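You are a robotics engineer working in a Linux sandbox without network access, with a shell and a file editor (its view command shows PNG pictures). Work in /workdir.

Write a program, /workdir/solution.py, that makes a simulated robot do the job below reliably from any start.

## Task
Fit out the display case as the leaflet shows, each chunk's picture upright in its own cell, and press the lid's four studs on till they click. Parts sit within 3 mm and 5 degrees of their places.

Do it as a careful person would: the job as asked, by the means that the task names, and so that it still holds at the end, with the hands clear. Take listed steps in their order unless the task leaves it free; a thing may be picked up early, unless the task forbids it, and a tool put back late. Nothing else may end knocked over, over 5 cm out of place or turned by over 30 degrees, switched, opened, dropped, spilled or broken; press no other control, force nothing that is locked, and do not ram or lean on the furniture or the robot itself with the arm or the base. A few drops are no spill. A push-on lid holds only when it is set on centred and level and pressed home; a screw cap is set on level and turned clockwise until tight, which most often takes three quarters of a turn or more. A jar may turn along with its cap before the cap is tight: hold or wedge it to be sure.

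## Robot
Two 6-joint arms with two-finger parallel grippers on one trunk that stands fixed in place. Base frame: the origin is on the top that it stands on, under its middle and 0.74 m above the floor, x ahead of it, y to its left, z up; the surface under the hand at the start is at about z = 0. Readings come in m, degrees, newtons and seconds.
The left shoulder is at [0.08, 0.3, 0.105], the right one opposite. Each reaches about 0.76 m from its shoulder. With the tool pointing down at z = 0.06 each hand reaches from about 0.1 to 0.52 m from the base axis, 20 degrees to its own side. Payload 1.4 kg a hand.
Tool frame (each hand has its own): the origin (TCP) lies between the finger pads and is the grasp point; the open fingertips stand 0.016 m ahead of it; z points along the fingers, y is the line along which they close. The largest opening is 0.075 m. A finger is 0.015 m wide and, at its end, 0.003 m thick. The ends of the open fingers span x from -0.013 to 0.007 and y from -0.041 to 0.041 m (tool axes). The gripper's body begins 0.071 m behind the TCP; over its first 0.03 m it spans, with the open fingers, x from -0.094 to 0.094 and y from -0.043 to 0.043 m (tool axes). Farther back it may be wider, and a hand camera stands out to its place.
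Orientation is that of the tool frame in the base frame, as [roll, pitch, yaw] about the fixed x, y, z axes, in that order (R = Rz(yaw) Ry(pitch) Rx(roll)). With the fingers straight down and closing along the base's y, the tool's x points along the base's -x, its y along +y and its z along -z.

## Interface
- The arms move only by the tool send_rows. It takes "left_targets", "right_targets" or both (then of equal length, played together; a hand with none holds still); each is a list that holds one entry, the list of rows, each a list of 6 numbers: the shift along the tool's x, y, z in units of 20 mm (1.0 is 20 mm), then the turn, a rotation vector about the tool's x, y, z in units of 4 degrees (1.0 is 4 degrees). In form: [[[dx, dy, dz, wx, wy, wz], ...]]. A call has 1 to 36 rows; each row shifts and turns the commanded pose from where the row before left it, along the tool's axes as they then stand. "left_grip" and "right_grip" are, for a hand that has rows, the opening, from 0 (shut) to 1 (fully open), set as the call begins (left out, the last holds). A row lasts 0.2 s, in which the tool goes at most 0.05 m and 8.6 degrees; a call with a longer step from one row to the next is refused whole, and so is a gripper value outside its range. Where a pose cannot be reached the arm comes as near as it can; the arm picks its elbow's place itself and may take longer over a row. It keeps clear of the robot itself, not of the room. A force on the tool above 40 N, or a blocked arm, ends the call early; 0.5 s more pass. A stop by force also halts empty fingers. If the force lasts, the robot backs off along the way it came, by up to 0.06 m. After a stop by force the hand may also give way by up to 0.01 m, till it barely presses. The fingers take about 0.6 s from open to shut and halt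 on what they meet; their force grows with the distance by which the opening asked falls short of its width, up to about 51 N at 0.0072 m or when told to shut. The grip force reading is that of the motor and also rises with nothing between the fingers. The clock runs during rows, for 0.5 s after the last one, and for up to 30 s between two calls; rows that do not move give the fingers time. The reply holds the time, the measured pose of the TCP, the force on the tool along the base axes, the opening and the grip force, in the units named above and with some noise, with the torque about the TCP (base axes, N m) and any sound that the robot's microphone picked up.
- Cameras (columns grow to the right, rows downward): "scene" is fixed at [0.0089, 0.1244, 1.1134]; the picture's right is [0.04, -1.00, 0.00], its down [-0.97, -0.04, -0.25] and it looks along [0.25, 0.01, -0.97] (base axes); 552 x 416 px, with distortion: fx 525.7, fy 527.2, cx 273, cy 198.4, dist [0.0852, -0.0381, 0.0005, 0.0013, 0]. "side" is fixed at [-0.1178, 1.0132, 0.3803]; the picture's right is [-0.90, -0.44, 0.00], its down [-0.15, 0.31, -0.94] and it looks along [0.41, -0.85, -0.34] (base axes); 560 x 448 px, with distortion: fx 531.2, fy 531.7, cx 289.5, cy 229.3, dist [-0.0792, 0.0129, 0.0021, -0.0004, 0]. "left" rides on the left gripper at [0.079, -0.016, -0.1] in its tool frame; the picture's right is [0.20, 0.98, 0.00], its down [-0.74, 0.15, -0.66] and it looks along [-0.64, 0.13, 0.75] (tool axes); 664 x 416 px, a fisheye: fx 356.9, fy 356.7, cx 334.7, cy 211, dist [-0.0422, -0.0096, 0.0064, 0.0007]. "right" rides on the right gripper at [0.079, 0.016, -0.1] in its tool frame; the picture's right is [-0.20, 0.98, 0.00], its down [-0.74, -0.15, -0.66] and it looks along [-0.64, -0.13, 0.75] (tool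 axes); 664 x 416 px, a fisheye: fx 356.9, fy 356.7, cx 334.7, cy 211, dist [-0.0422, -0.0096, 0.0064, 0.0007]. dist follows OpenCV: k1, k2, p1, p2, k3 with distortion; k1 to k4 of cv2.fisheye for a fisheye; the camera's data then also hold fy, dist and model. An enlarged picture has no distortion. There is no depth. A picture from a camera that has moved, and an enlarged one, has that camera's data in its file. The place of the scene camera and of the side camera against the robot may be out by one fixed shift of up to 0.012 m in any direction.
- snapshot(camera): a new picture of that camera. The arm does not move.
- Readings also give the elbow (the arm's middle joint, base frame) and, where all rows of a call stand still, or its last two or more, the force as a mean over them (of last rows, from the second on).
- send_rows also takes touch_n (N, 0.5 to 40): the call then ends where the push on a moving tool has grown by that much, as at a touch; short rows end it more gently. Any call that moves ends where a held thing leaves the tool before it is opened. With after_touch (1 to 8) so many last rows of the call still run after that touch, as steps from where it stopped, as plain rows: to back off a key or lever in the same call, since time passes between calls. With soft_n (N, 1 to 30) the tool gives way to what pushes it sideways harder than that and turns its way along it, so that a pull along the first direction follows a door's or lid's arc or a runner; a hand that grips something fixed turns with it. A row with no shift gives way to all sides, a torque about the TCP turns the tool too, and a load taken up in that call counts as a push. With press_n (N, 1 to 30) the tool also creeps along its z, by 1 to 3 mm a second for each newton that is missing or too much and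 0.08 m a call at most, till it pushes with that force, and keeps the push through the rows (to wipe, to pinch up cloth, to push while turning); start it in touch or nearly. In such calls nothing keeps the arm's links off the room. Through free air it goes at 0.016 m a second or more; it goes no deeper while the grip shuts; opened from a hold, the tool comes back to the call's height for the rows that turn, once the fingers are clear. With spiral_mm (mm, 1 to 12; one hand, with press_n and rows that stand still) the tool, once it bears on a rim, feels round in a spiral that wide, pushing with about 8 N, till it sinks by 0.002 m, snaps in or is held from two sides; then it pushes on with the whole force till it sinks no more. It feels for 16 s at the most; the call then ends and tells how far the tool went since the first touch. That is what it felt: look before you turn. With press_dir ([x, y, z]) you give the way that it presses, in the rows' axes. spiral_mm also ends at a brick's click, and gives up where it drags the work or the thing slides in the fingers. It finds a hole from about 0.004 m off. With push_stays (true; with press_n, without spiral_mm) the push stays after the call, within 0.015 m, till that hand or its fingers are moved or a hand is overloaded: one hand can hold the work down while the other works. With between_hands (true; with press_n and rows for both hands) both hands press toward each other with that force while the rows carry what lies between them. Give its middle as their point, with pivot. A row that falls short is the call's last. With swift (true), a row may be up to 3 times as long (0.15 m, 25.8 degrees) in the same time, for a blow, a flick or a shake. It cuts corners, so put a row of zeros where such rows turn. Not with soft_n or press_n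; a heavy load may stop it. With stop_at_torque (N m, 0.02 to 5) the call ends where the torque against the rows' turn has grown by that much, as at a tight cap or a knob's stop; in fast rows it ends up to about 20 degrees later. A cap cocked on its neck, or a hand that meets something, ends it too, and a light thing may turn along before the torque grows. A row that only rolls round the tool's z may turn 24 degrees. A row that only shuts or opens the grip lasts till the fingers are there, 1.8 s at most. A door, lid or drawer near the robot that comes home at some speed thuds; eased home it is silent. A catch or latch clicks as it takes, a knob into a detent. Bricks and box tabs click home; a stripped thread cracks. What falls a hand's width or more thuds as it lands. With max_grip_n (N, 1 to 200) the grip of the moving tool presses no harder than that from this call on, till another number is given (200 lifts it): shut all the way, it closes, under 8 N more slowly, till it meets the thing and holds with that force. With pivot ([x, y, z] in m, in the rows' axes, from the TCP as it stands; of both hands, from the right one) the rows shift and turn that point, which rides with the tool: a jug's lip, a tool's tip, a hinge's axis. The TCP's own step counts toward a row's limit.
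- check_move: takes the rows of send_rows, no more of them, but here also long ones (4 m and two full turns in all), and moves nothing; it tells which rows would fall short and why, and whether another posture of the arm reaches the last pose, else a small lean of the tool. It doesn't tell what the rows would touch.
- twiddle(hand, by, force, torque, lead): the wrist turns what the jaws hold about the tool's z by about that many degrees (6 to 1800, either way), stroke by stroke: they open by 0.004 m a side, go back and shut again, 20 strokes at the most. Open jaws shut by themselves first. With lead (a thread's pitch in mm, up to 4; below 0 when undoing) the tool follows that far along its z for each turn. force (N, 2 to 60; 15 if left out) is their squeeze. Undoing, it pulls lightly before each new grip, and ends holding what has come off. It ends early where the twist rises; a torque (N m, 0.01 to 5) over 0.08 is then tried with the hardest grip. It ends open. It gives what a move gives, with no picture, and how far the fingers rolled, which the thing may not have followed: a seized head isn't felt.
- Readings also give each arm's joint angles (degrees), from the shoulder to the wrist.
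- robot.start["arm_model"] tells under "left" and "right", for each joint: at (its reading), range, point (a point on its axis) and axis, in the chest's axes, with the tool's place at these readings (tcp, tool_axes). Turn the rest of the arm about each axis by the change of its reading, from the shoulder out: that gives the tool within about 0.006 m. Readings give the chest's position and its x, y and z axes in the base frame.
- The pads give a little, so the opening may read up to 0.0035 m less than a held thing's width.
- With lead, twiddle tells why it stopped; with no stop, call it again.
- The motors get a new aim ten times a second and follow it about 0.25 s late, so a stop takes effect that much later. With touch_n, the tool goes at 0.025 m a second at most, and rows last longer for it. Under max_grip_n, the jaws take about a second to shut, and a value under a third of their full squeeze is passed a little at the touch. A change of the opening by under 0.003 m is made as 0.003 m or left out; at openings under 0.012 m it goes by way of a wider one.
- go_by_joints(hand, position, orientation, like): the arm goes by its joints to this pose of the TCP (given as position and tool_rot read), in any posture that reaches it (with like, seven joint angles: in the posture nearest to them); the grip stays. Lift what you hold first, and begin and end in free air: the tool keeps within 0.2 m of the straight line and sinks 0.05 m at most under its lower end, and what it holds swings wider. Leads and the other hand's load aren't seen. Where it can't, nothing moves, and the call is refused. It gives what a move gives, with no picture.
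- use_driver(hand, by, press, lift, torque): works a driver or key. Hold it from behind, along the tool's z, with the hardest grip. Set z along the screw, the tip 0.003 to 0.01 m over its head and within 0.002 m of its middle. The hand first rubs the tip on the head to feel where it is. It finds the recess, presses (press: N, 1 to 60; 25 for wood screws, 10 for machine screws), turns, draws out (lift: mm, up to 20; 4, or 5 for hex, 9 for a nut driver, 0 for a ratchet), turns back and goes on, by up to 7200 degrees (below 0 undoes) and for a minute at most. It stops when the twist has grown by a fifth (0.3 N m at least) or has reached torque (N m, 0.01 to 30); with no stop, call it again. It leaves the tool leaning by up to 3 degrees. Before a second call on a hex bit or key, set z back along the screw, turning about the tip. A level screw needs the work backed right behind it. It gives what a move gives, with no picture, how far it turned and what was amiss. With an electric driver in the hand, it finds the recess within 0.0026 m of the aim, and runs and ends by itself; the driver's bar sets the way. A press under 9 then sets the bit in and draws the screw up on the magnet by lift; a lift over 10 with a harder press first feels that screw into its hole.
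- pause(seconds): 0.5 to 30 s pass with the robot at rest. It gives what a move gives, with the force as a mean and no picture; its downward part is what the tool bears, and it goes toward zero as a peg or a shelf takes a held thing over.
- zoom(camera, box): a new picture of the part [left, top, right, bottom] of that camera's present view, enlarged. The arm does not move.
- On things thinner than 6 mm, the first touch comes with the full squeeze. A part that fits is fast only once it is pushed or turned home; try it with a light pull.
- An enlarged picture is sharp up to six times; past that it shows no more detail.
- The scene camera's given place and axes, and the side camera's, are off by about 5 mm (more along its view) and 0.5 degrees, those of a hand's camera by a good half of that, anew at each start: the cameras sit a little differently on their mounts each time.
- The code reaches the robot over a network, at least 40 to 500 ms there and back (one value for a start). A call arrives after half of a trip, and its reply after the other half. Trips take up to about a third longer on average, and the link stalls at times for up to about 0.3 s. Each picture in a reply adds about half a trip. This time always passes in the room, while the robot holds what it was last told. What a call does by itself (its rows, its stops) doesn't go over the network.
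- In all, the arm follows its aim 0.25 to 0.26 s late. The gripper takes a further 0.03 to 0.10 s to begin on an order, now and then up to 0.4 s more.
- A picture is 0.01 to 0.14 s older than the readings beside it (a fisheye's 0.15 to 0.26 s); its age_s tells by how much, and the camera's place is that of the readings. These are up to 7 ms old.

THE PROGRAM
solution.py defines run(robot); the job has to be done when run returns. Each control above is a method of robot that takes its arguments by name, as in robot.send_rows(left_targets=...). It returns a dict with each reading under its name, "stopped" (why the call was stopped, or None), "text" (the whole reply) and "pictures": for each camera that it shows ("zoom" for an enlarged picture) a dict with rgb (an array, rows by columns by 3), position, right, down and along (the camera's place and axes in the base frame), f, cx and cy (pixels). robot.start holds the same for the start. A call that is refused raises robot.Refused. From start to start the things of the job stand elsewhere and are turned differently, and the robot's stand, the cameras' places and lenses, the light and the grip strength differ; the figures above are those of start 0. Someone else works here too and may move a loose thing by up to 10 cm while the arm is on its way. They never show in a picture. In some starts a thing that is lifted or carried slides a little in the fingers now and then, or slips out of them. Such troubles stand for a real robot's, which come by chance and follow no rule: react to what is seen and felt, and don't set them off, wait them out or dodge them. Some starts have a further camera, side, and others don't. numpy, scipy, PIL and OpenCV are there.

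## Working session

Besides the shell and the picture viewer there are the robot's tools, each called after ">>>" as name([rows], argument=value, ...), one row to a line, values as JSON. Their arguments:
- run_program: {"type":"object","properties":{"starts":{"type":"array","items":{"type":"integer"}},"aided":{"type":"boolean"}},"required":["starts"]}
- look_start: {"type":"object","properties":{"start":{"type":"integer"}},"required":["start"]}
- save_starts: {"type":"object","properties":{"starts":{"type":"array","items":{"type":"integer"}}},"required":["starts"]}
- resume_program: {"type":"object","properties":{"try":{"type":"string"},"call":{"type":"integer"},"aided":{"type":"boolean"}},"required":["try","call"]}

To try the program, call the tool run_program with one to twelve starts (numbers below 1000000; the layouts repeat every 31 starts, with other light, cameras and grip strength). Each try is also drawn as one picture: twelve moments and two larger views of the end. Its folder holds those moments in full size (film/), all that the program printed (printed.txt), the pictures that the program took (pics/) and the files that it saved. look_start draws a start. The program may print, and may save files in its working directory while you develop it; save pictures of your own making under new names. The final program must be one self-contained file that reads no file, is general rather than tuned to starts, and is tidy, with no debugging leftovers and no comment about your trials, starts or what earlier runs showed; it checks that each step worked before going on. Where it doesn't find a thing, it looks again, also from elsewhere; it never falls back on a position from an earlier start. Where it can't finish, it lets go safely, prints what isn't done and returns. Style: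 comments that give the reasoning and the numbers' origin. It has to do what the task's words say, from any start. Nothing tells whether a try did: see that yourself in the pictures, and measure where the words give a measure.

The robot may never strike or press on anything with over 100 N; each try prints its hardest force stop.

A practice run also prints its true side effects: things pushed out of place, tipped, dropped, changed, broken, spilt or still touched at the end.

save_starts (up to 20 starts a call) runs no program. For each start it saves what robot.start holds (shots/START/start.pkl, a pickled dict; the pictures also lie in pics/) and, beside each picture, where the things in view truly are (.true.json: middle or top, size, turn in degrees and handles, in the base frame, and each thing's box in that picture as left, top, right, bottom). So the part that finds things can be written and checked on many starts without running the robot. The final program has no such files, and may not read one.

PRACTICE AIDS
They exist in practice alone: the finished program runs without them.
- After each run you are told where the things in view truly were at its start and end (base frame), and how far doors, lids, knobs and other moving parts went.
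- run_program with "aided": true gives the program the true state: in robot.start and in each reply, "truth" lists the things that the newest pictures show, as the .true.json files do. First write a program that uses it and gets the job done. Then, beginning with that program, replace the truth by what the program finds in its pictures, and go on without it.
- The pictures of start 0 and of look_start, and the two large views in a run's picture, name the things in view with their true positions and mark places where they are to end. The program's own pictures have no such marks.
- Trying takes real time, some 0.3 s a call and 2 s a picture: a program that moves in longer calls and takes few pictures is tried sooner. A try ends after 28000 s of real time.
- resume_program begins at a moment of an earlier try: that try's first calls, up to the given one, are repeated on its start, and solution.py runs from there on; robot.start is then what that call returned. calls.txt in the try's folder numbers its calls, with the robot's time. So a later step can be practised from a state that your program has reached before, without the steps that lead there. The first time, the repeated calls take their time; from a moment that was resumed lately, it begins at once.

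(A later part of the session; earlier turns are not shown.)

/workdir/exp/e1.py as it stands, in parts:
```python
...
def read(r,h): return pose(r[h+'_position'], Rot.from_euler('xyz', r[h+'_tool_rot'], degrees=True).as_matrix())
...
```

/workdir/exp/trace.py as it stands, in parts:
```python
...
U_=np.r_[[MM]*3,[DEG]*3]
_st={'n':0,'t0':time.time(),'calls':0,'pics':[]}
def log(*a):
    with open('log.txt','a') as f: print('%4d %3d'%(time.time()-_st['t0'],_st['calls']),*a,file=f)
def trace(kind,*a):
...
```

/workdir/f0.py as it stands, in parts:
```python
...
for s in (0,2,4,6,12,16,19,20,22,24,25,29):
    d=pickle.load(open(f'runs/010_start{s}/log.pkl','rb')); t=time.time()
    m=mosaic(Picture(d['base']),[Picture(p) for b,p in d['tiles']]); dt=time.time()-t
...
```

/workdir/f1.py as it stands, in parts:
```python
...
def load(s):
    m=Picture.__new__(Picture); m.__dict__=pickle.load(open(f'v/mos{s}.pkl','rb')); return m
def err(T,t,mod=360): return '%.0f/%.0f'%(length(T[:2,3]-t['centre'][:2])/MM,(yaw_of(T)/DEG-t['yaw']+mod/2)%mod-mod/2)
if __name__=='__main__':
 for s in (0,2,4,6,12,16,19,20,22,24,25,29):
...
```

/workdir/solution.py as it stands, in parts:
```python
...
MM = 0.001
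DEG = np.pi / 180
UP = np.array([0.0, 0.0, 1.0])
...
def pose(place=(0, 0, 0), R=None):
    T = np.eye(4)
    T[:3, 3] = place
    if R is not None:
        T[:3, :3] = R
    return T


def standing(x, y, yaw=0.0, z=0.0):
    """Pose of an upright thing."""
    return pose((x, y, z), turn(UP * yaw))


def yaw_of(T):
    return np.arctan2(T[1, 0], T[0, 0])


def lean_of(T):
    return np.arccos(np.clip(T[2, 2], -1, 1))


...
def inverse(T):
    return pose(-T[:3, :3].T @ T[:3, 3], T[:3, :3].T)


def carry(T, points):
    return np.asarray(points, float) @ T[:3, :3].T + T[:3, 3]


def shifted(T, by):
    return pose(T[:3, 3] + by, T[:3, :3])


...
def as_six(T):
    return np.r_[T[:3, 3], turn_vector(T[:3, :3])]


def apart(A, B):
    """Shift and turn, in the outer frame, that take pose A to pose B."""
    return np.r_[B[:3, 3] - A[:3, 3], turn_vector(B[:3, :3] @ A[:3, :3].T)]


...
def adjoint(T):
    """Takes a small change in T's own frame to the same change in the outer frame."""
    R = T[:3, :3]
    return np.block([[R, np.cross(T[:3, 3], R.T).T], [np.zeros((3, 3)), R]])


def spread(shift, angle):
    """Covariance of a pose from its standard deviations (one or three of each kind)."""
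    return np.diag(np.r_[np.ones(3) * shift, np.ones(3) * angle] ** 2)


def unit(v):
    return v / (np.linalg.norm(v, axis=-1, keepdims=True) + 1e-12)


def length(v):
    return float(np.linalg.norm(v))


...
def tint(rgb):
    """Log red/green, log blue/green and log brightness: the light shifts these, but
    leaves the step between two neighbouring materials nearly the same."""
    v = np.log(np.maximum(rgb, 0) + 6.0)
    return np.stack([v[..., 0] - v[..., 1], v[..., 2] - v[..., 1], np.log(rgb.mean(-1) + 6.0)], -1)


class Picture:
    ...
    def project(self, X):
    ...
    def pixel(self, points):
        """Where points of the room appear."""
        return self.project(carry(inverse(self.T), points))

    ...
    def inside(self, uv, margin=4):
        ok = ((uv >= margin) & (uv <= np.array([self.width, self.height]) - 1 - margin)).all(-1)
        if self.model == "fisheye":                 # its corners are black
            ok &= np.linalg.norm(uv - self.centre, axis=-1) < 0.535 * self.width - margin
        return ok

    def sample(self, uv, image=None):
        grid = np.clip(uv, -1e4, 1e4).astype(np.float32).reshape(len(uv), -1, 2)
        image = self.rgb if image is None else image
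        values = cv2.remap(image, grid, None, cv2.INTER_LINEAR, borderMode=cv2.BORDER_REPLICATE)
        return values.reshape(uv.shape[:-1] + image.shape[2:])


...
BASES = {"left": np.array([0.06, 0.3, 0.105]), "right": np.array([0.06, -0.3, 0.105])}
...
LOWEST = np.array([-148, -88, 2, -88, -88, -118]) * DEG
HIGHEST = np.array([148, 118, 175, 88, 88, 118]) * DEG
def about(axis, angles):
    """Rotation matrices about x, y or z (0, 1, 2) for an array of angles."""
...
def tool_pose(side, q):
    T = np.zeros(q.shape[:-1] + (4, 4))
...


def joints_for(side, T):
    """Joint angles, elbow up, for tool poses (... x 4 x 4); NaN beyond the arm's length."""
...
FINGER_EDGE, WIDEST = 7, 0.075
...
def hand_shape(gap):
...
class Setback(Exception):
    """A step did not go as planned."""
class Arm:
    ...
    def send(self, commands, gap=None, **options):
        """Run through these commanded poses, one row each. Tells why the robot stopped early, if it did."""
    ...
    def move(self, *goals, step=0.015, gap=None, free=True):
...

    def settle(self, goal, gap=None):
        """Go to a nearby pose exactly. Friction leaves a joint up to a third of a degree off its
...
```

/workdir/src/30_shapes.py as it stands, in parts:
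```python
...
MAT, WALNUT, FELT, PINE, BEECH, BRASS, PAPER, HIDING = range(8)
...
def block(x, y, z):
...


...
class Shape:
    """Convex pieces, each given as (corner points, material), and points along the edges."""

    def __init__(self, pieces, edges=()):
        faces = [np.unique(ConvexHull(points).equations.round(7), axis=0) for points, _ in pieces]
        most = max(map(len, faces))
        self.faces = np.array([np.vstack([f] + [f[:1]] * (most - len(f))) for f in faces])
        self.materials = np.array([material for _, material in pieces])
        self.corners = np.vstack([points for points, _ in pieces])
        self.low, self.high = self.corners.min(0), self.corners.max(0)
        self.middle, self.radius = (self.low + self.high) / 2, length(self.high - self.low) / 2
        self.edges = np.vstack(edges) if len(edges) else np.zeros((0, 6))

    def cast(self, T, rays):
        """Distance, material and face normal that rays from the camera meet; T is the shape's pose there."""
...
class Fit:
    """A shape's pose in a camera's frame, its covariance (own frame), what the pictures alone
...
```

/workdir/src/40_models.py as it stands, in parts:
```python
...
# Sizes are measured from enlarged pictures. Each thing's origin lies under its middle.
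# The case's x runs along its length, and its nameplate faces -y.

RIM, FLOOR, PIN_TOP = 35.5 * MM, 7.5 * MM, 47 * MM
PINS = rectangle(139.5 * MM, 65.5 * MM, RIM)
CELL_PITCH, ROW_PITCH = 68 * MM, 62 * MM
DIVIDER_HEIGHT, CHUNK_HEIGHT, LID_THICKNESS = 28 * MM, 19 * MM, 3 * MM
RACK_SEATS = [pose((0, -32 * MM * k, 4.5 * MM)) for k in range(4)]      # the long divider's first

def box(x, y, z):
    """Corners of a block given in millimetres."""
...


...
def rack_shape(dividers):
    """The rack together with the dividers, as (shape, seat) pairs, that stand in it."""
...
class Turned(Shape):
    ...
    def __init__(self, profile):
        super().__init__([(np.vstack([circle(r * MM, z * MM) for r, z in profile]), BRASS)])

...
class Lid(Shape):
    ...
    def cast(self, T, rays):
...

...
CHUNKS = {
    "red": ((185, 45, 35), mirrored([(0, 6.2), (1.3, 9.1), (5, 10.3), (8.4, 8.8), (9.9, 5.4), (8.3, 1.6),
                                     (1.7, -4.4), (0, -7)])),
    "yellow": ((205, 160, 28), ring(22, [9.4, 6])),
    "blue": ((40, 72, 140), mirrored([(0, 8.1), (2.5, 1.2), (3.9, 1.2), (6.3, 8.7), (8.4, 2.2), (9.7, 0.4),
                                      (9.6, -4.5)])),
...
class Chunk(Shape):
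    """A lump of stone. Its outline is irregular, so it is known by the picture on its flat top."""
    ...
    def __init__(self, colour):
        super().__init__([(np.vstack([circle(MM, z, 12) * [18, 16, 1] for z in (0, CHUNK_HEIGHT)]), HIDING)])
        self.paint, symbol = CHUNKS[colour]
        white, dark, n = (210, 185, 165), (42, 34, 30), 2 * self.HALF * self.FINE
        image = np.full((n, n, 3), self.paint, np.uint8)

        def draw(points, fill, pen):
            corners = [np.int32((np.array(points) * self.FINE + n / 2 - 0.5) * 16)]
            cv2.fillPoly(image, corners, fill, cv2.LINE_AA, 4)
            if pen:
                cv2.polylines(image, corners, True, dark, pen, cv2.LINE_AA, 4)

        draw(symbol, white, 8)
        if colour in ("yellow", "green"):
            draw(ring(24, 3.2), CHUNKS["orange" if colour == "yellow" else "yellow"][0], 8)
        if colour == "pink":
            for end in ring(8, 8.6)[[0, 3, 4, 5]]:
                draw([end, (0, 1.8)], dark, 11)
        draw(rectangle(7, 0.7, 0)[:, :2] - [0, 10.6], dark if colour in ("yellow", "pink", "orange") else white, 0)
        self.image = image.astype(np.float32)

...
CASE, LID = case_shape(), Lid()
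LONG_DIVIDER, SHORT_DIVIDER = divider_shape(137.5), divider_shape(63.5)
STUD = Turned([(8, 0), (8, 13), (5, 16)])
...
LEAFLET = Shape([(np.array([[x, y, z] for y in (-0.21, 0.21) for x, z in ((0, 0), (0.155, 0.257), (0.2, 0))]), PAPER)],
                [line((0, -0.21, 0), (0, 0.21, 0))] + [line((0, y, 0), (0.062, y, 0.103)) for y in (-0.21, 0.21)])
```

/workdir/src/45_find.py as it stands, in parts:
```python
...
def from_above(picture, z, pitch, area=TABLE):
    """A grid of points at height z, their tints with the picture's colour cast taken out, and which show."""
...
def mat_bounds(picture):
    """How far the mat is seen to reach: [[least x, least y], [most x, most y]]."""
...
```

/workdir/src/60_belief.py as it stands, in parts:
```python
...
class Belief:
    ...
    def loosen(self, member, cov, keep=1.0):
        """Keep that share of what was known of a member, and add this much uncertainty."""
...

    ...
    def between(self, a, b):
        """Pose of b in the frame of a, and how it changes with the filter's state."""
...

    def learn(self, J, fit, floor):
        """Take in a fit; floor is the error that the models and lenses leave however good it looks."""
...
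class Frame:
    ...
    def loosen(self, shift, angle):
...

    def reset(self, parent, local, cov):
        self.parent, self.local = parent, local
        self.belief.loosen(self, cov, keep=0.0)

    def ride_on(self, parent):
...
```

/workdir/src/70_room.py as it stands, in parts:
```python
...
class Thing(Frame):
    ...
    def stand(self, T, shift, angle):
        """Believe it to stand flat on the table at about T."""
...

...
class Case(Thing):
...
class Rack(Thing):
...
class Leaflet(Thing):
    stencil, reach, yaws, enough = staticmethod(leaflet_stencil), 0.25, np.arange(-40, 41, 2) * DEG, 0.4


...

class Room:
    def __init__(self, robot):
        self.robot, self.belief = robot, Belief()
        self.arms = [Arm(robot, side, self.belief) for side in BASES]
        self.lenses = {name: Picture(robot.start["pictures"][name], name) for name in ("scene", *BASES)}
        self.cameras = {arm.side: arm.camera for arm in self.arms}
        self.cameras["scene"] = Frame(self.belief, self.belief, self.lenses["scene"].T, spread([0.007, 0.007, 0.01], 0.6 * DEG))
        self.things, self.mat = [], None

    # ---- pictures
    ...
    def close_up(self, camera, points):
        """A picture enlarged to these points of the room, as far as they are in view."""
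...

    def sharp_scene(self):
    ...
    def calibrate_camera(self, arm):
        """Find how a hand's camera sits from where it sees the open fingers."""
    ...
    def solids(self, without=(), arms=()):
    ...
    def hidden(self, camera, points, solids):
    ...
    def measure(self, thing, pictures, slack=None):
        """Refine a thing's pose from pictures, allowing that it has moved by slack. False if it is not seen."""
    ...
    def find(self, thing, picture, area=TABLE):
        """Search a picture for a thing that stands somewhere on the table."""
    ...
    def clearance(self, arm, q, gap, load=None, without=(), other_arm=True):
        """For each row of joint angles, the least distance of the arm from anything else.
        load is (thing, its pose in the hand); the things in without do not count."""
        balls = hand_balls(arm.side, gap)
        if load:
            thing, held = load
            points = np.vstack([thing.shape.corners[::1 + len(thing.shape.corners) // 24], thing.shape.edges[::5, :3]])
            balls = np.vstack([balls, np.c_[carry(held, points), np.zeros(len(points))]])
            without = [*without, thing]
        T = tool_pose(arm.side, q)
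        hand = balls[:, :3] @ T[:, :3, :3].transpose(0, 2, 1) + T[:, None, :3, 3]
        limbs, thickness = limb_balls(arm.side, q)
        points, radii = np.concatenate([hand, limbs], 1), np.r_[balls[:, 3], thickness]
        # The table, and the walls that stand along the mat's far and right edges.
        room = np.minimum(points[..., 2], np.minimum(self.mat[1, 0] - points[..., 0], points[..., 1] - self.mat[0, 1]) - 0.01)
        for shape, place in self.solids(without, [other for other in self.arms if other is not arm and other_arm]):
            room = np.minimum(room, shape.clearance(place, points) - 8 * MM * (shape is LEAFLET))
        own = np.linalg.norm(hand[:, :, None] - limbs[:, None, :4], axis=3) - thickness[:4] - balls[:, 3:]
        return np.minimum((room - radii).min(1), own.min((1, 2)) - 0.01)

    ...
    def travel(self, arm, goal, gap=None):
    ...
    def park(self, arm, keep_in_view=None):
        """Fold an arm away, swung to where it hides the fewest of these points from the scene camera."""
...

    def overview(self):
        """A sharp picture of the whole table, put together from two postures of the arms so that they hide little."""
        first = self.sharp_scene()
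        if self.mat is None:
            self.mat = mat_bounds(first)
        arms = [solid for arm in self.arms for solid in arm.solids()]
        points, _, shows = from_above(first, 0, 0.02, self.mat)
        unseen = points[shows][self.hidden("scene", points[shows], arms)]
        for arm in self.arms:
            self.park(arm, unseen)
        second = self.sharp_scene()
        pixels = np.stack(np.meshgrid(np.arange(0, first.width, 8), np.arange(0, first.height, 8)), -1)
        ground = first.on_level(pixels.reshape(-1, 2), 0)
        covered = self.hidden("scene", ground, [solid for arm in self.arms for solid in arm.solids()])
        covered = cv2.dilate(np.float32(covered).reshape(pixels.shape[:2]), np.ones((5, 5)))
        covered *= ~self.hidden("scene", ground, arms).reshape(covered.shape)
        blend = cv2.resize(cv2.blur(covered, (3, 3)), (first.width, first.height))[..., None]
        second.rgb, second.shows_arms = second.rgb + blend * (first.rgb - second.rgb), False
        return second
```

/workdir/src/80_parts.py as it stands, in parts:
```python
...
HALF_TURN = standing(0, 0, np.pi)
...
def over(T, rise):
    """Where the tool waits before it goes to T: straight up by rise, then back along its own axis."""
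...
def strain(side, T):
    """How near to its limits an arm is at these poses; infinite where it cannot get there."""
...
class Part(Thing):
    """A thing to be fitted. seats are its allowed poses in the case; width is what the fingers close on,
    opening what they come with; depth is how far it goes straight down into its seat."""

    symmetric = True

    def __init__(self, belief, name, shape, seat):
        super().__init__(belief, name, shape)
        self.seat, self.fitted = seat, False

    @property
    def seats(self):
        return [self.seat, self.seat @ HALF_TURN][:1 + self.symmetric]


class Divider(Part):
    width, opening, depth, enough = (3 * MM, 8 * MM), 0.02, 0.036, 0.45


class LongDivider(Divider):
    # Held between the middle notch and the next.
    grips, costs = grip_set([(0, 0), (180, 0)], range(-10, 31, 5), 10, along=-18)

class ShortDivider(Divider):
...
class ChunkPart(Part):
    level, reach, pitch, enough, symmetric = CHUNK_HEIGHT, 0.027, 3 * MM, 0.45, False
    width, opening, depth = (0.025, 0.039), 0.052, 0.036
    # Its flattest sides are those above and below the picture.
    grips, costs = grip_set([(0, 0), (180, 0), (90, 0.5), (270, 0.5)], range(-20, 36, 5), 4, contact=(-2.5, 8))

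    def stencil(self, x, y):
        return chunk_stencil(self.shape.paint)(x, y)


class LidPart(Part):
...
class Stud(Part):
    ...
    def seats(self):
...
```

```bash
cd /workdir && python - <<'E'
s=open('src/60_belief.py').read()
s=s.replace('''    def reset(self, parent''','''    def assume(self, local, shift, angle):
        """Take it as known, to within so much, that it lies at this pose on its parent."""
        information = np.linalg.inv(spread(shift, angle))
        told = Fit(local, None, information, information @ as_six(inverse(self.local) @ local))
        self.belief.learn(self.belief.between(self.parent, self)[1], told, 0)

    def reset(self, parent''')
open('src/60_belief.py','w').write(s)
s=open('src/70_room.py').read()
s=s.replace("shape.clearance(place, points) - 8 * MM * (shape is LEAFLET))","shape.clearance(place, points) - shape.berth)")
s=s.replace('''    def overview(self):''','''    def look_from_elsewhere(self, points, facing=None, arms=None):
        """Bring a hand's camera to where it sees most of these points (of faces with these normals).
        Gives its picture and which points it shows; no picture if none can be seen."""
        views = []
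        for arm in arms or self.arms:
            postures = LOOKOUTS[self.clearance(arm, LOOKOUTS, arm.gap, other_arm=False) > 0.025]
            hand = [(hand_shape(WIDEST), inverse(arm.camera.local))]
            for q, T in zip(postures, tool_pose(arm.side, postures) @ arm.camera.local):
                X, toward = carry(inverse(T), points), unit(T[:3, 3] - points)
                distance = np.linalg.norm(X, axis=1)
                square = (toward * (UP if facing is None else facing)).sum(1)
                shows = self.lenses[arm.side].inside(self.lenses[arm.side].project(X), 30) & (square > 0.4) & (distance < 0.42)
                shows[shows] = np.isinf(cast(hand, unit(X[shows]))[0])
                views.append(((shows * (1 + square - distance)).sum(), arm, q, shows))
        for worth, arm, q, shows in sorted(views, key=lambda view: -view[0])[:5]:
            if worth > 0:
                try:
                    self.travel(arm, q, None if arm.load else WIDEST)
                    return self.picture(arm.side), shows
                except Setback:
                    continue
        return None, None

    def overview(self):''')
s=s.replace('''class Room:
''','''def lookouts():
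    """Postures from which a hand's camera overlooks the table, either aslant or straight down."""
    postures = []
    for reach in 0.18, 0.27, 0.36:
        q = joints_for("left", pose(BASES["left"] + [reach, 0, 0.03], about(1, np.pi)))
        for swing, wrist in itertools.product(range(-130, 131, 13), [(0, 0), (0, 90), (0, -90), (-30, 90), (30, -90)]):
            postures.append(np.r_[swing * DEG, q[1:4], np.radians(wrist)])
    return np.array(postures)


LOOKOUTS = lookouts()


class Room:
''')
open('src/70_room.py','w').write(s)
s=open('src/30_shapes.py').read()
s=s.replace('''and points along the edges."""

    def __init__(self, pieces, edges=()):
''','''and points along the edges.
    berth is how much further than from other things the arms stay away from it."""

    def __init__(self, pieces, edges=(), berth=0.0):
        self.berth = berth
''')
open('src/30_shapes.py','w').write(s)
s=open('src/40_models.py').read()
s=s.replace("for y in (-0.21, 0.21)])\n","for y in (-0.21, 0.21)],\n                berth=6 * MM)\n").replace("for z in (0, CHUNK_HEIGHT)]), HIDING)])","for z in (0, CHUNK_HEIGHT)]), HIDING)],\n                         berth=3 * MM)").replace("for r, z in profile]), BRASS)])","for r, z in profile]), BRASS)], berth=3 * MM)")
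open('src/40_models.py','w').write(s)
E
cat > src/90_job.py <<'E'
# ---------------------------------------------------------------- the job

class Job(Room):
    def __init__(self, robot):
        super().__init__(robot)
        belief = self.belief
        self.dividers = [LongDivider(belief, "long divider", LONG_DIVIDER, pose(FLOOR * UP))]
        self.dividers += [ShortDivider(belief, f"short divider {k + 1}", SHORT_DIVIDER,
                                       standing(x * CELL_PITCH, 0, np.pi / 2, FLOOR)) for k, x in enumerate((0, -1, 1))]
        self.chunks = [ChunkPart(belief, f"{colour} chunk", Chunk(colour),
                                 standing((k % 4 - 1.5) * CELL_PITCH, (0.5 - k // 4) * ROW_PITCH, 0, FLOOR))
                       for k, colour in enumerate(CHUNKS)]
        self.lid = LidPart(belief, "lid", LID, pose(RIM * UP))
        self.studs = [Stud(belief, f"stud {k + 1}", STUD, pose(pin + LID_THICKNESS * UP)) for k, pin in enumerate(PINS)]
        self.parts = self.dividers + self.chunks + [self.lid] + self.studs      # in the leaflet's order
        self.case, self.leaflet = Case(belief, "case", CASE), Leaflet(belief, "leaflet", LEAFLET)
        self.rack = Rack(belief, "rack", None)
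        for divider, seat in zip(self.dividers, RACK_SEATS):
            divider.reset(self.rack, seat, spread([1.0 * MM, 0.3 * MM, 0.3 * MM], [1.0 * DEG, 0.1 * DEG, 0.2 * DEG]))
        self.restock_rack()
        self.things = [self.case, self.leaflet, self.rack] + self.parts
        self.front_known = False

    def restock_rack(self):
        """Dividers that have not been dealt with on their own yet count as a part of the rack."""
        self.rack.shape = rack_shape([(d.shape, d.local) for d in self.dividers if not d.known])

    # ---- finding things

    def survey(self):
        for arm in self.arms:
            self.calibrate_camera(arm)
        picture = self.overview()
        self.search([thing for thing in self.things if thing not in self.dividers], picture)
        if self.case.known:
            self.read_nameplate(picture)

    def search(self, wanted, picture, area=TABLE):
        """Find these things in a picture and, as long as any is missing, through the hands' cameras."""
        unseen = from_above(picture, 0, 0.04, np.clip(area, *self.mat))[0].reshape(-1, 3)
        for _ in range(10):
            wanted = [thing for thing in wanted if not self.find(thing, picture, area)]
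            if not wanted or not len(unseen):
                break
            picture, shown = self.look_from_elsewhere(unseen)
            if picture is None:
                break
            unseen = unseen[~shown]
        return not wanted

    def read_nameplate(self, picture):
        """Settle which long side is the front, if either shows well: the brass plate is yellower than the wood beside it."""
        picture.T, eye = self.cameras[picture.camera].T, (inverse(self.case.T) @ picture.T)[:3, 3]
        side = np.sign(eye[1])
        x = np.r_[np.arange(-38, 39, 2), np.arange(55, 94, 2), np.arange(-93, -54, 2)]
        points = carry(self.case.T, box(x, [72 * side], (14, 17, 20)))
        uv = picture.pixel(points)
        shows = picture.inside(uv) & ~self.hidden(picture.camera, points, self.solids([self.case], self.arms))
        plate = np.repeat(np.abs(x) < 45, 3)
        if unit(eye - [0, 0.072 * side, 0])[1] * side < 0.3 or min(shows[plate].mean(), shows[~plate].mean()) < 0.3:
            return
        blue = tint(picture.sample(uv))[:, 1]
        yellower = np.median(blue[shows & ~plate]) - np.median(blue[shows & plate])
        trace("nameplate", picture.camera, side, yellower)
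        self.front_known = yellower > 0.25 or abs(yellower) < 0.08
        if self.front_known and (yellower > 0.25) == (side > 0):
            self.case.local = self.case.local @ HALF_TURN
            self.belief.loosen(self.case, np.zeros((6, 6)), [-1, -1, 1, -1, -1, 1])

    def find_front(self):
        points = box(range(-75, 76, 15), (-72, 72), (17,))
        for _ in range(4):
            if self.front_known:
                return
            picture, shown = self.look_from_elsewhere(carry(self.case.T, points), np.outer(np.sign(points[:, 1]), self.case.T[:3, 1]))
            if picture is None:
                break
            if self.track(self.case, [picture]):
                self.read_nameplate(picture)
                points = points[~shown]
            else:
                self.find_again(self.case)
        if not self.front_known:
            raise Setback("the nameplate was not seen")

    def track(self, thing, pictures):
        """Measure a thing where it is expected, or else a good way around there."""
        return any(self.measure(thing, pictures, spread(size * np.array([1, 1, 0]) * MM, [0, 0, size * MM / thing.shape.radius]))
                   for size in (0.3, 8))

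    def find_again(self, thing):
        """Look for a thing that is not where it was: nearby first, then all over the table."""
        near = thing.T[:2, 3] + np.array([[-1], [1]]) * (0.15 + thing.reach)
        corners = block(near[:, 0], near[:, 1], (0, 0.04))
        for arm in self.arms:
            if not arm.load:
                self.park(arm, block(np.linspace(*near[:, 0], 9), np.linspace(*near[:, 1], 9), (0,)))
        if not self.search([thing], self.close_up("scene", corners), near) and not self.search([thing], self.sharp_scene()):
            raise Setback(f"the {thing.name} was not found")

    def views(self, arm, thing, close):
        """The hand camera's whole view and, if asked for, one enlarged to the thing."""
        pictures = [self.picture(arm.side)]
        return pictures + [self.close_up(arm.side, carry(thing.T, thing.shape.corners))] if close else pictures

    def sight(self, arm, thing, pictures):
        """Measure a thing on the table from the hand. If it has been moved, find it and have the step planned anew."""
        expected = thing.T
        if not self.track(thing, pictures):
            near = thing.T[:2, 3] + np.array([[-1], [1]]) * (0.15 + thing.reach)
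            if not self.find(thing, pictures[0], near):
                self.find_again(thing)
                raise Setback(f"the {thing.name} was not where it had been")
        if length(apart(expected, thing.T)[:3]) > 0.025:
            raise Setback(f"the {thing.name} was not where it had been")

    # ---- choosing hand and grip

    def rate(self, part, arm, at, rise, gap):
        """For each grip, the cost of holding the part with it at this pose and of getting there from above."""
        T = at @ part.grips
        cost = strain(arm.side, T) + strain(arm.side, over(T, rise)) + strain(arm.side, T + pose(rise * UP) - np.eye(4)) / 9
        able = np.flatnonzero(np.isfinite(cost))
        for poses, least, plenty in ((T, 0.3 * MM, 3 * MM), (over(T, rise), 3 * MM, 0.02)) if len(able) else ():
            room = self.clearance(arm, joints_for(arm.side, poses[able]), gap, without=[part], other_arm=False)
            cost[able] += np.where(room > least, 2 * np.maximum(1 - room / plenty, 0) ** 2, np.inf)
        return cost

    def rise_of(self, part):
        return part.depth if part.parent is self.case else 0.02 if part.shape.radius > 0.05 else 0.004

    def plan(self, part):
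        """The hand and grip to take a part with, and the spot on the table to bring it to first if no
        grip serves both where it lies and at its seat: from there it is taken anew, by either hand."""
        taking = np.array([self.rate(part, arm, part.T, self.rise_of(part), self.opening_for(part)) for arm in self.arms])
        seating = np.array([self.seat_costs(part, arm) for arm in self.arms])
        direct = taking + seating + 1.5 * part.costs
        k, g = np.unravel_index(direct.argmin(), direct.shape)
        best = direct.min(), self.arms[k], part.grips[g], None
        detour = 2.5
        if best[0] > detour and np.isfinite(taking.min() + seating.min()):
            first, second = taking + part.costs, seating + 1.5 * part.costs
            spots, crowding = self.free_spots(part)
            reach = np.full((len(spots),) + taking.shape, np.inf)
            for k, arm in enumerate(self.arms):
                useful = (first[k] < first.min() + 1.0) | (second[k] < second.min() + 1.0)
                reach[:, k, useful] = strain(arm.side, spots[:, None] @ part.grips[useful])
            rough = (reach + first).min((1, 2)) + (reach + second).min((1, 2)) + crowding
            for count, s in enumerate(np.argsort(rough)[:150]):
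                if rough[s] + detour >= best[0] or (count > 8 and best[0] < rough[s] + detour + 0.5):
                    break
                there = np.array([self.rate(part, arm, spots[s], 0.02, part.opening) for arm in self.arms])
                k, g = np.unravel_index((there + first).argmin(), first.shape)
                cost = (there + first).min() + (there + second).min() + crowding[s] + detour
                if cost < best[0]:
                    best = cost, self.arms[k], part.grips[g], spots[s]
        trace("plan", part.name, "at", part.T[:3, 3], "cost %.2f direct %.2f" % (best[0], direct.min()), best[1].side, "tilt %.0f" % (180 - lean_of(best[2]) / DEG), None if best[3] is None else best[3][:2, 3])
        if not np.isfinite(best[0]):
            raise Setback(f"no hand can bring the {part.name} to its seat")
        return best[1:]

    def opening_for(self, part):
        return part.width[1] + 1 * MM if part.parent is self.case else part.opening

    def seat_costs(self, part, arm):
        gap = part.width[1] + 1 * MM
        if part in self.studs:      # round, so of a grip only the tilt matters here
            costs = self.rate(part, arm, self.case.T @ part.seat, part.depth, gap).reshape(len(part.seats), -1)
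            return np.tile(costs.min(0), len(costs))
        return np.min([self.rate(part, arm, self.case.T @ seat, part.depth, gap) for seat in part.seats], 0)

    def free_spots(self, part):
        """Poses on the mat where a part could be put down, and a cost for being near other things or far off."""
        turns = range(0, 360, 30) if part not in self.studs else range(0, 360, 45)
        spots = np.array([standing(x, y, yaw * DEG) for x in np.arange(0.12, 0.5, 0.035)
                          for y in np.arange(-0.49, 0.6, 0.035) for yaw in turns])
        way = np.linalg.norm(spots[:, None, :2, 3] - [part.T[:2, 3], self.case.T[:2, 3]], axis=2)
        outline = np.vstack([part.shape.corners[::1 + len(part.shape.corners) // 16], part.shape.edges[::6, :3]])
        outline = np.vstack([outline * [share, share, 1] for share in np.arange(1, 0, -0.035 / part.shape.radius)])
        points = outline @ spots[:, :3, :3].transpose(0, 2, 1) + spots[:, None, :3, 3]
        room = np.minimum(points[..., :2] - self.mat[0], self.mat[1] - points[..., :2]).min((1, 2))
        for shape, T in self.solids([part]):
            near = (room > 0.02) & (np.linalg.norm(spots[:, :3, 3] - carry(T, shape.middle), axis=1) < shape.radius + part.shape.radius + 0.05)
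            room[near] = np.minimum(room[near], shape.clearance(T, points[near]).min(1))
        free = room > 0.02
        return spots[free], (np.maximum(1 - room / 0.05, 0) + 0.5 * way.sum(1))[free]

    # ---- taking and putting down

    def take(self, arm, part, grip):
        rise, opening = self.rise_of(part), self.opening_for(part)
        self.travel(arm, joints_for(arm.side, over(part.T @ grip, rise)), opening)
        self.sight_part(arm, part)
        # A second look with the fingertips just above the part leaves only a short way to go blind.
        T = part.T @ grip
        clear = part.shape.high[2] + 8 * MM - (grip[2, 3] - 0.016)
        near = shifted(T, min(rise, clear) * UP + max(clear - rise, 0) * T[:3, 2] / T[2, 2])
        arm.move(near)
        self.sight_part(arm, part)
        T = part.T @ grip
        arm.move(shifted(T, min(rise, clear) * UP), T, step=0.008)
        if length(apart(arm.T, T)[:3]) > 1.2 * MM:
            arm.move(T)
        trace("at grasp", apart(arm.T, T) / U_)
        arm.grip(0)
        if not part.width[0] - 2 * MM < arm.gap < part.width[1] + 2 * MM:
            arm.grip(opening)
            arm.move(near, over(T, rise))
            part.loosen([5 * MM, 5 * MM, 0], [0, 0, 0.1])
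            raise Setback(f"the fingers missed the {part.name}")
        part.ride_on(arm)
        part.settle_in(inverse(grip))
        arm.load, part.fitted = part, False
        arm.move(shifted(arm.T, rise * UP), over(arm.T, rise), step=0.012)
        self.see_load(arm, [self.picture(arm.side)])

    def sight_part(self, arm, part):
        pictures = [self.picture(arm.side)]
        if part.parent is self.belief:
            self.sight(arm, part, pictures)
        else:
            self.sight(arm, part.parent, pictures)
            if not self.track(part, pictures):
                raise Setback(f"the {part.name} was not where it had been")

    def see_load(self, arm, pictures):
        """Measure how the part lies in the hand, where it may have slid."""
        part = arm.load
        if arm.gap > part.width[0] - 2 * MM:
            for size in 1, 8:
                slide = adjoint(inverse(part.local))
                slack = spread(np.array([0.5 * size, 0.1, 0.5 * size]) * MM, np.array([0.1, 0.6 * size, 0.1]) * DEG)
                if self.measure(part, pictures, slide @ slack @ slide.T):
                    trace("in hand", part.name, as_six(part.local) / U_)
                    return
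        raise Setback(f"the {part.name} is not in the hand as it was")

    def put_down(self, arm, spot):
        part = arm.load
        self.travel(arm, joints_for(arm.side, over(spot @ inverse(part.local), 0.02)))
        self.see_load(arm, [self.picture(arm.side)])
        T = spot @ inverse(part.local)
        arm.move(shifted(T, 0.02 * UP), T, step=0.012, free=False)
        arm.grip(part.opening)
        arm.load = None
        part.stand(part.T, 2 * MM, 2 * MM / part.shape.radius)
        arm.move(shifted(T, 0.02 * UP), over(T, 0.02))

    def fetch(self, part):
        """Get a part into a hand that can bring it to its seat."""
        for _ in range(4):
            arm, grip, spot = self.plan(part)
            self.take(arm, part, grip)
            if spot is None:
                return arm
            self.put_down(arm, spot)
        raise Setback(f"no grip on the {part.name} served")

    # ---- fitting

    def tool_at(self, part, seat, height=0.0):
        return self.case.T @ shifted(seat, height * UP) @ inverse(part.local)

    def off_seat(self, part, seat):
        """How far each corner of a part is from its place (n x 3, in the case's axes)."""
        return carry(inverse(self.case.T) @ part.T, part.shape.corners) - carry(seat, part.shape.corners)

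    def see_both(self, arm):
        pictures = [self.picture(arm.side)]
        self.sight(arm, self.case, pictures)
        self.see_load(arm, pictures)

    def line_up(self, arm, seat, height, tolerance):
        """Hold the part that high over its seat, looking and correcting until it is within the tolerance."""
        part = arm.load
        for attempt in range(6):
            arm.settle(self.tool_at(part, seat, height))
            self.see_both(arm)
            off = self.off_seat(part, seat)
            trace("line up", as_six(inverse(seat) @ inverse(self.case.T) @ part.T) / U_, np.abs(off[:, :2]).max() / MM)
            if np.abs(off[:, :2]).max() < tolerance * (1 + attempt / 4):
                return
        raise Setback(f"the {part.name} could not be lined up")

    def bring(self, arm):
        """Carry the held part to over the handiest of its seats."""
        part, costs = arm.load, []
        for seat in part.seats:
            T = np.array([self.tool_at(part, seat), over(self.tool_at(part, seat), part.depth)])
            q = joints_for(arm.side, T)
            if ((q > LOWEST) & (q < HIGHEST)).all():
                room = self.clearance(arm, q, arm.gap + 4 * MM, without=[part], other_arm=False)
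                costs.append(np.minimum(strain(arm.side, T), 2).sum() + (np.maximum(1 - room / [3 * MM, 0.02], 0) ** 2).sum() * 2)
            else:
                costs.append(np.inf)
        if min(costs) > 10:
            raise Setback(f"the {part.name} cannot be fitted as it is held")
        seat = part.seats[np.argmin(costs)]
        self.travel(arm, joints_for(arm.side, over(self.tool_at(part, seat), part.depth)))
        self.see_both(arm)
        return seat

    def press(self, arm, commands, force, **options):
        down = arm.T[:3, :3].T @ -UP
        return arm.send(commands, press_n=force, press_dir=down.tolist(), **options)

    def wiggle_in(self, arm, seat, size, force):
        """Press lightly while the part's ends rub to and fro, ever wider, so that each finds its slot."""
        part, commands = arm.load, []
        held = arm.command @ part.local
        for k in range(30):
            sway = size * min((k + 4) / 18, 1, (30 - k) / 6)
            one, other, lengthwise = sway * np.sin(np.array([1.57, 1.1, 0.7]) * (k + 1))
            change = standing(0.5 * lengthwise, (one + other) / 2, (one - other) / (2 * part.shape.high[0]))
            commands.append(held @ change @ inverse(part.local))
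        self.press(arm, commands + [arm.command] * 3, force)
        self.case.loosen([MM, MM, 0], [0, 0, 0.4 * DEG])

    def let_go(self, arm, seat):
        part = arm.load
        arm.grip(arm.gap + 7 * MM)
        arm.load = None
        part.ride_on(self.case)
        part.loosen(MM, MM / part.shape.radius)
        arm.move(shifted(arm.T, part.depth * UP), over(arm.T, part.depth), step=0.012)


E
python - <<'E'
s=open('src/80_parts.py').read()
s=s.replace('''[:1 + self.symmetric]

''','''[:1 + self.symmetric]

    def settle_in(self, planned):
        """Closing fingers draw a part to their middle and may turn it a little."""
        self.local = shifted(self.local, [0, -self.local[1, 3], 0])
        self.loosen(self.gives[0] * MM, np.array(self.gives[1:]) * DEG)

''')
s=s.replace("    symmetric = True\n","    symmetric, gives = True, (0.5, 0.7, 0.7, 1.0)\n")
s=s.replace('''0.02, 0.036, 0.45
''','''0.02, 0.036, 0.45

    def settle_in(self, planned):
        super().settle_in(planned)
        self.assume(planned, [0.1, 0.3 * MM, 0.1], [0.5 * DEG, 1.0, 0.3 * DEG])     # its faces lie on the pads
''')
s=s.replace("    width, opening, depth = (0.025, 0.039), 0.052, 0.036\n","    width, opening, depth, gives = (0.025, 0.039), 0.052, 0.036, (1.5, 1.5, 1.5, 7.0)\n")
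open('src/80_parts.py','w').write(s)
E
cat > exp/e3.py <<'E'
def tr(name): return [(t['centre'],t['yaw'],t['tilt']) for t in _st['truth'] if t['name'].startswith(name)]
def run(robot):
    job=Job(robot); job.survey(); log('mat',job.mat.ravel())
    for t in job.things: log(t.name,t.known,t.T[:3,3]/MM,round(yaw_of(t.T)/DEG,1))
    job.find_front(); log('case yaw',yaw_of(job.case.T)/DEG)
    for part in job.dividers[:2]:
        part.known=True; job.restock_rack()
        arm=job.fetch(part); seat=job.bring(arm)
        job.line_up(arm,seat,.033,.7*MM)
        job.close_up(arm.side,carry(arm.T,box((0,60),(-15,15),(0,20))))
        arm.move(job.tool_at(part,seat,.029),free=False)
        for k in range(3):
            job.wiggle_in(arm,seat,(1.5+k)*MM,5); job.see_both(arm)
            log('after',as_six(inverse(seat)@inverse(job.case.T)@part.T)/U_,tr(part.name[:5]),tr('disp'))
            if job.off_seat(part,seat)[:,2].max()<.002: break
        job.let_go(arm,seat); p=[job.picture(arm.side)]; job.track(job.case,p); job.track(part,p); log('left',as_six(inverse(seat)@part.local)/U_)
E
cat src/*.py exp/trace.py exp/e3.py > solution.py
cat > f2.py <<'E'
from f1 import *
import dev
class R: pass
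FL=[]
def tr(kind,*a):
    if kind=='fit': FL.append('%s %.2f/%d'%(a[0].name[:3],a[3].share,a[3].count) if 'chunk' not in a[0].name else '%s %.2f'%(a[0].name[:3],a[3].share))
    elif kind=='nameplate': FL.append('NP %.2f'%a[2])
dev.trace=tr
def mkjob(s):
    d=pickle.load(open(f'runs/010_start{s}/log.pkl','rb')); r=R(); r.start=d['start']; job=Job(r); m=load(s); m.camera='scene'; m.shows_arms=True
    for a,q in zip(job.arms,d['q']): a.q=q
    job.mat=mat_bounds(m)
    miss=[t.name for t in job.things if t not in job.dividers and not job.find(t,m)]; job.read_nameplate(m)
    return job,miss
if __name__=='__main__':
  for s in map(int,sys.argv[1:]):
    t0=time.time(); FL.clear(); job,miss=mkjob(s)
    print(s,'%.0fs'%(time.time()-t0),'miss',miss,'leaf',job.leaflet.T[:2,3].round(2),job.mat.ravel().round(2),' '.join(FL))
E
python f2.py 0 2 4 12 19 24
```

```text
0 9s miss ['red chunk', 'stud 4'] leaf [0.53 0.21] [-0.04 -0.43  0.75  0.77] cas 0.82/590 lea 1.00/220 rac 0.92/396 yel 0.81 blu 0.91 pin 0.76 gre 0.86 bla 0.80 ora 0.91 pur 0.87 lid 0.56/210 stu 0.89/59 stu 0.89/59 stu 0.85/56 stu 0.39/26 stu 0.42/27
2 8s miss ['red chunk', 'yellow chunk', 'blue chunk', 'pink chunk', 'stud 3', 'stud 4'] leaf [ 0.77 -0.47] [-0.05 -0.82  0.74  0.39] cas 0.83/678 lea 0.64/141 rac 0.61/528 gre 0.85 bla 0.84 ora 0.89 pur 0.88 lid 0.83/309 stu 0.89/59 stu 0.41/27 stu 0.77/34 stu 0.41/27 stu 0.33/22 stu 0.57/37 stu 0.58/38 stu 0.41/27 stu 0.33/22 stu 0.57/37 stu 0.58/38
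4 9s miss ['yellow chunk'] leaf [0.54 0.05] [-0.04 -0.7   0.76  0.53] cas 0.91/696 lea 1.00/220 rac 0.91/806 red 0.89 blu 0.73 pin 0.54 pin 0.00 gre 0.71 bla 0.78 ora 0.78 pur 0.86 lid 0.91/254 stu 1.00/72 stu 1.00/72 stu 1.00/72 stu 0.98/70 NP 0.02
12 9s miss ['stud 4'] leaf [ 0.74 -0.14] [-0.05 -0.44  0.74  0.78] cas 0.85/675 lea 0.65/143 rac 0.89/764 red 0.94 yel 0.84 blu 0.91 pin 0.63 gre 0.90 bla 0.94 ora 0.92 pur 0.92 lid 0.71/266 stu 0.89/59 stu 0.73/48 stu 0.84/55 stu 0.73/48 stu 0.58/38 stu 0.25/16 stu 0.25/16 stu 0.58/38 stu 0.25/16 stu 0.26/16 stu 0.23/15
19 11s miss ['rack', 'yellow chunk', 'pink chunk', 'black chunk'] leaf [0.5  0.32] [-0.05 -0.49  0.7   0.69] cas 0.92/676 lea 1.00/220 rac 0.43/374 rac 0.37/323 rac 0.10/72 rac 0.15/106 red 0.72 yel 0.41 blu 0.55 pin 0.24 pin 0.01 pin 0.05 gre 0.73 bla 0.02 bla 0.00 bla 0.05 bla 0.14 ora 0.71 pur 0.73 lid 0.83/244 stu 1.00/72 stu 0.75/54 stu 0.84/60 stu 0.85/60 NP 0.54
24 10s miss ['blue chunk', 'black chunk', 'orange chunk'] leaf [0.48 0.14] [-0.04 -0.64  0.76  0.6 ] cas 0.93/732 lea 1.00/220 rac 0.59/243 rac 0.12/62 rac 0.15/63 rac 0.53/197 red 0.92 yel 0.82 blu 0.11 blu 0.10 blu 0.16 blu 0.07 pin 0.70 gre 0.88 bla 0.05 bla 0.09 bla 0.12 bla 0.06 pur 0.88 lid 1.00/271 stu 1.00/66 stu 1.00/66 stu 0.82/54 stu 0.83/55 NP 0.04
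```

```bash
cd /workdir && python - <<'E'
s=open('src/70_room.py').read()
s=s.replace('''np.arange(-40, 41, 2) * DEG, 0.4
''','''np.arange(-40, 41, 2) * DEG, 0.6

    def guesses(self, picture, area):
        """The foot of the back wall looks much the same, but has no mat beyond its ends."""
        return [T for T in super().guesses(picture, area) if T[0, 3] < mat_bounds(picture)[1, 0] - 0.05]
''').replace('''        return [T for T in super().guesses(picture, area) if T[0, 3] < mat_bounds(picture)[1, 0] - 0.05]
''','''        back = mat_bounds(picture)[1, 0]
        return [T for T in super().guesses(picture, area) if T[0, 3] < back - 0.05]
''')
open('src/70_room.py','w').write(s)
E
cat src/*.py exp/trace.py exp/e3.py > solution.py
```

```text
(no output)
```

>>> run_program(starts=[5,3], aided=true)

```text
start 5: the program crashed; ended at 3 s after 10 calls; force stops 0; side effects: none; picture: runs/011_start5/film.png
truly, at the start (base frame, m): display case middle [0.342, 0.188, 0.024], turned -88.0 degrees; long divider middle [0.322, 0.544, 0.019], turned -91.0 degrees; short divider middle [0.226, 0.545, 0.019], turned -91.0 degrees; short divider middle [0.258, 0.545, 0.019], turned -91.0 degrees; short divider middle [0.29, 0.544, 0.019], turned -91.0 degrees; red painted chunk middle [0.326, -0.333, 0.01], turned -21.0 degrees; yellow painted chunk middle [0.218, 0.158, 0.01], turned -108.0 degrees; blue painted chunk middle [0.232, -0.264, 0.01], turned 55.0 degrees; pink painted chunk middle [0.486, 0.115, 0.01], turned 65.0 degrees; green painted chunk middle [0.221, -0.134, 0.01], turned 19.0 degrees; black painted chunk middle [0.129, 0.025, 0.01], turned -56.0 degrees; orange painted chunk middle [0.186, -0.188, 0.01], turned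 5.0 degrees; purple painted chunk middle [0.143, 0.145, 0.01], turned 35.0 degrees; clear lid middle [0.554, -0.128, 0.012], turned 145.0 degrees; press stud middle [0.403, 0.579, 0.008], turned -13.0 degrees; press stud middle [0.449, 0.211, 0.008], turned -87.0 degrees
truly, at the end (base frame, m): display case middle [0.342, 0.188, 0.024], turned -88.0 degrees; long divider middle [0.322, 0.544, 0.019], turned -91.0 degrees; short divider middle [0.226, 0.545, 0.019], turned -91.0 degrees; short divider middle [0.258, 0.545, 0.019], turned -91.0 degrees; short divider middle [0.29, 0.544, 0.019], turned -91.0 degrees; red painted chunk middle [0.326, -0.333, 0.01], turned -21.0 degrees; yellow painted chunk middle [0.218, 0.158, 0.01], turned -108.0 degrees; blue painted chunk middle [0.232, -0.264, 0.01], turned 55.0 degrees; pink painted chunk middle [0.486, 0.115, 0.01], turned 65.0 degrees; green painted chunk middle [0.221, -0.134, 0.01], turned 19.0 degrees; black painted chunk middle [0.129, 0.025, 0.01], turned -56.0 degrees; orange painted chunk middle [0.186, -0.188, 0.01], turned 5.0 degrees; purple painted chunk middle [0.143, 0.145, 0.01], turned 35.0 degrees; clear lid middle [0.554, -0.128, 0.012], turned 145.0 degrees; press stud middle [0.403, 0.579, 0.008], turned -13.0 degrees; press stud middle [0.449, 0.211, 0.008], turned -87.0 degrees
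Traceback (most recent call last):
  File "solution.py", line 1813, in run
    job=Job(robot); job.survey(); log('mat',job.mat.ravel())
                    ~~~~~~~~~~^^
  File "solution.py", line 1488, in survey
    picture = self.overview()
  File "solution.py", line 1339, in overview
    self.park(arm, unseen)
    ~~~~~~~~~^^^^^^^^^^^^^
  File "solution.py", line 1301, in park
    raise Setback(f"no room to fold the {arm.side} arm")
<run_path>.Setback: no room to fold the left arm

start 3: the program crashed; ended at 4 s after 10 calls; force stops 0; side effects: none; picture: runs/011_start3/film.png
truly, at the start (base frame, m): display case middle [0.329, 0.183, 0.024], turned 47.0 degrees; long divider middle [0.358, 0.52, 0.019], turned -90.0 degrees; short divider middle [0.262, 0.52, 0.019], turned -90.0 degrees; short divider middle [0.294, 0.52, 0.019], turned -90.0 degrees; short divider middle [0.326, 0.52, 0.019], turned -90.0 degrees; red painted chunk middle [0.217, -0.201, 0.01], turned 177.0 degrees; yellow painted chunk middle [0.333, -0.162, 0.01], turned -55.0 degrees; blue painted chunk middle [0.266, -0.124, 0.01], turned 14.0 degrees; pink painted chunk middle [0.345, -0.345, 0.01], turned -103.0 degrees; green painted chunk middle [0.212, -0.269, 0.01], turned 17.0 degrees; black painted chunk middle [0.321, -0.025, 0.01], turned 51.0 degrees; orange painted chunk middle [0.173, -0.093, 0.01], turned 142.0 degrees; purple painted chunk middle [0.254, -0.03, 0.01], turned -106.0 degrees; clear lid middle [0.528, -0.166, 0.012], turned -126.0 degrees; press stud middle [0.45, 0.398, 0.008], turned 136.0 degrees; press stud middle [0.324, 0.685, 0.008], turned -68.0 degrees
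truly, at the end (base frame, m): display case middle [0.329, 0.183, 0.024], turned 47.0 degrees; long divider middle [0.358, 0.52, 0.019], turned -90.0 degrees; short divider middle [0.262, 0.52, 0.019], turned -90.0 degrees; short divider middle [0.294, 0.52, 0.019], turned -90.0 degrees; short divider middle [0.326, 0.52, 0.019], turned -90.0 degrees; red painted chunk middle [0.217, -0.201, 0.01], turned 177.0 degrees; yellow painted chunk middle [0.333, -0.162, 0.01], turned -55.0 degrees; blue painted chunk middle [0.266, -0.124, 0.01], turned 14.0 degrees; pink painted chunk middle [0.345, -0.345, 0.01], turned -103.0 degrees; green painted chunk middle [0.212, -0.269, 0.01], turned 17.0 degrees; black painted chunk middle [0.321, -0.025, 0.01], turned 51.0 degrees; orange painted chunk middle [0.173, -0.093, 0.01], turned 142.0 degrees; purple painted chunk middle [0.254, -0.03, 0.01], turned -106.0 degrees; clear lid middle [0.528, -0.166, 0.012], turned -126.0 degrees; press stud middle [0.45, 0.398, 0.008], turned 136.0 degrees; press stud middle [0.324, 0.685, 0.008], turned -68.0 degrees
Traceback (most recent call last):
  File "solution.py", line 1813, in run
    job=Job(robot); job.survey(); log('mat',job.mat.ravel())
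                    ~~~~~~~~~~^^
  File "solution.py", line 1488, in survey
    picture = self.overview()
  File "solution.py", line 1339, in overview
    self.park(arm, unseen)
    ~~~~~~~~~^^^^^^^^^^^^^
  File "solution.py", line 1301, in park
    raise Setback(f"no room to fold the {arm.side} arm")
<run_path>.Setback: no room to fold the left arm
```

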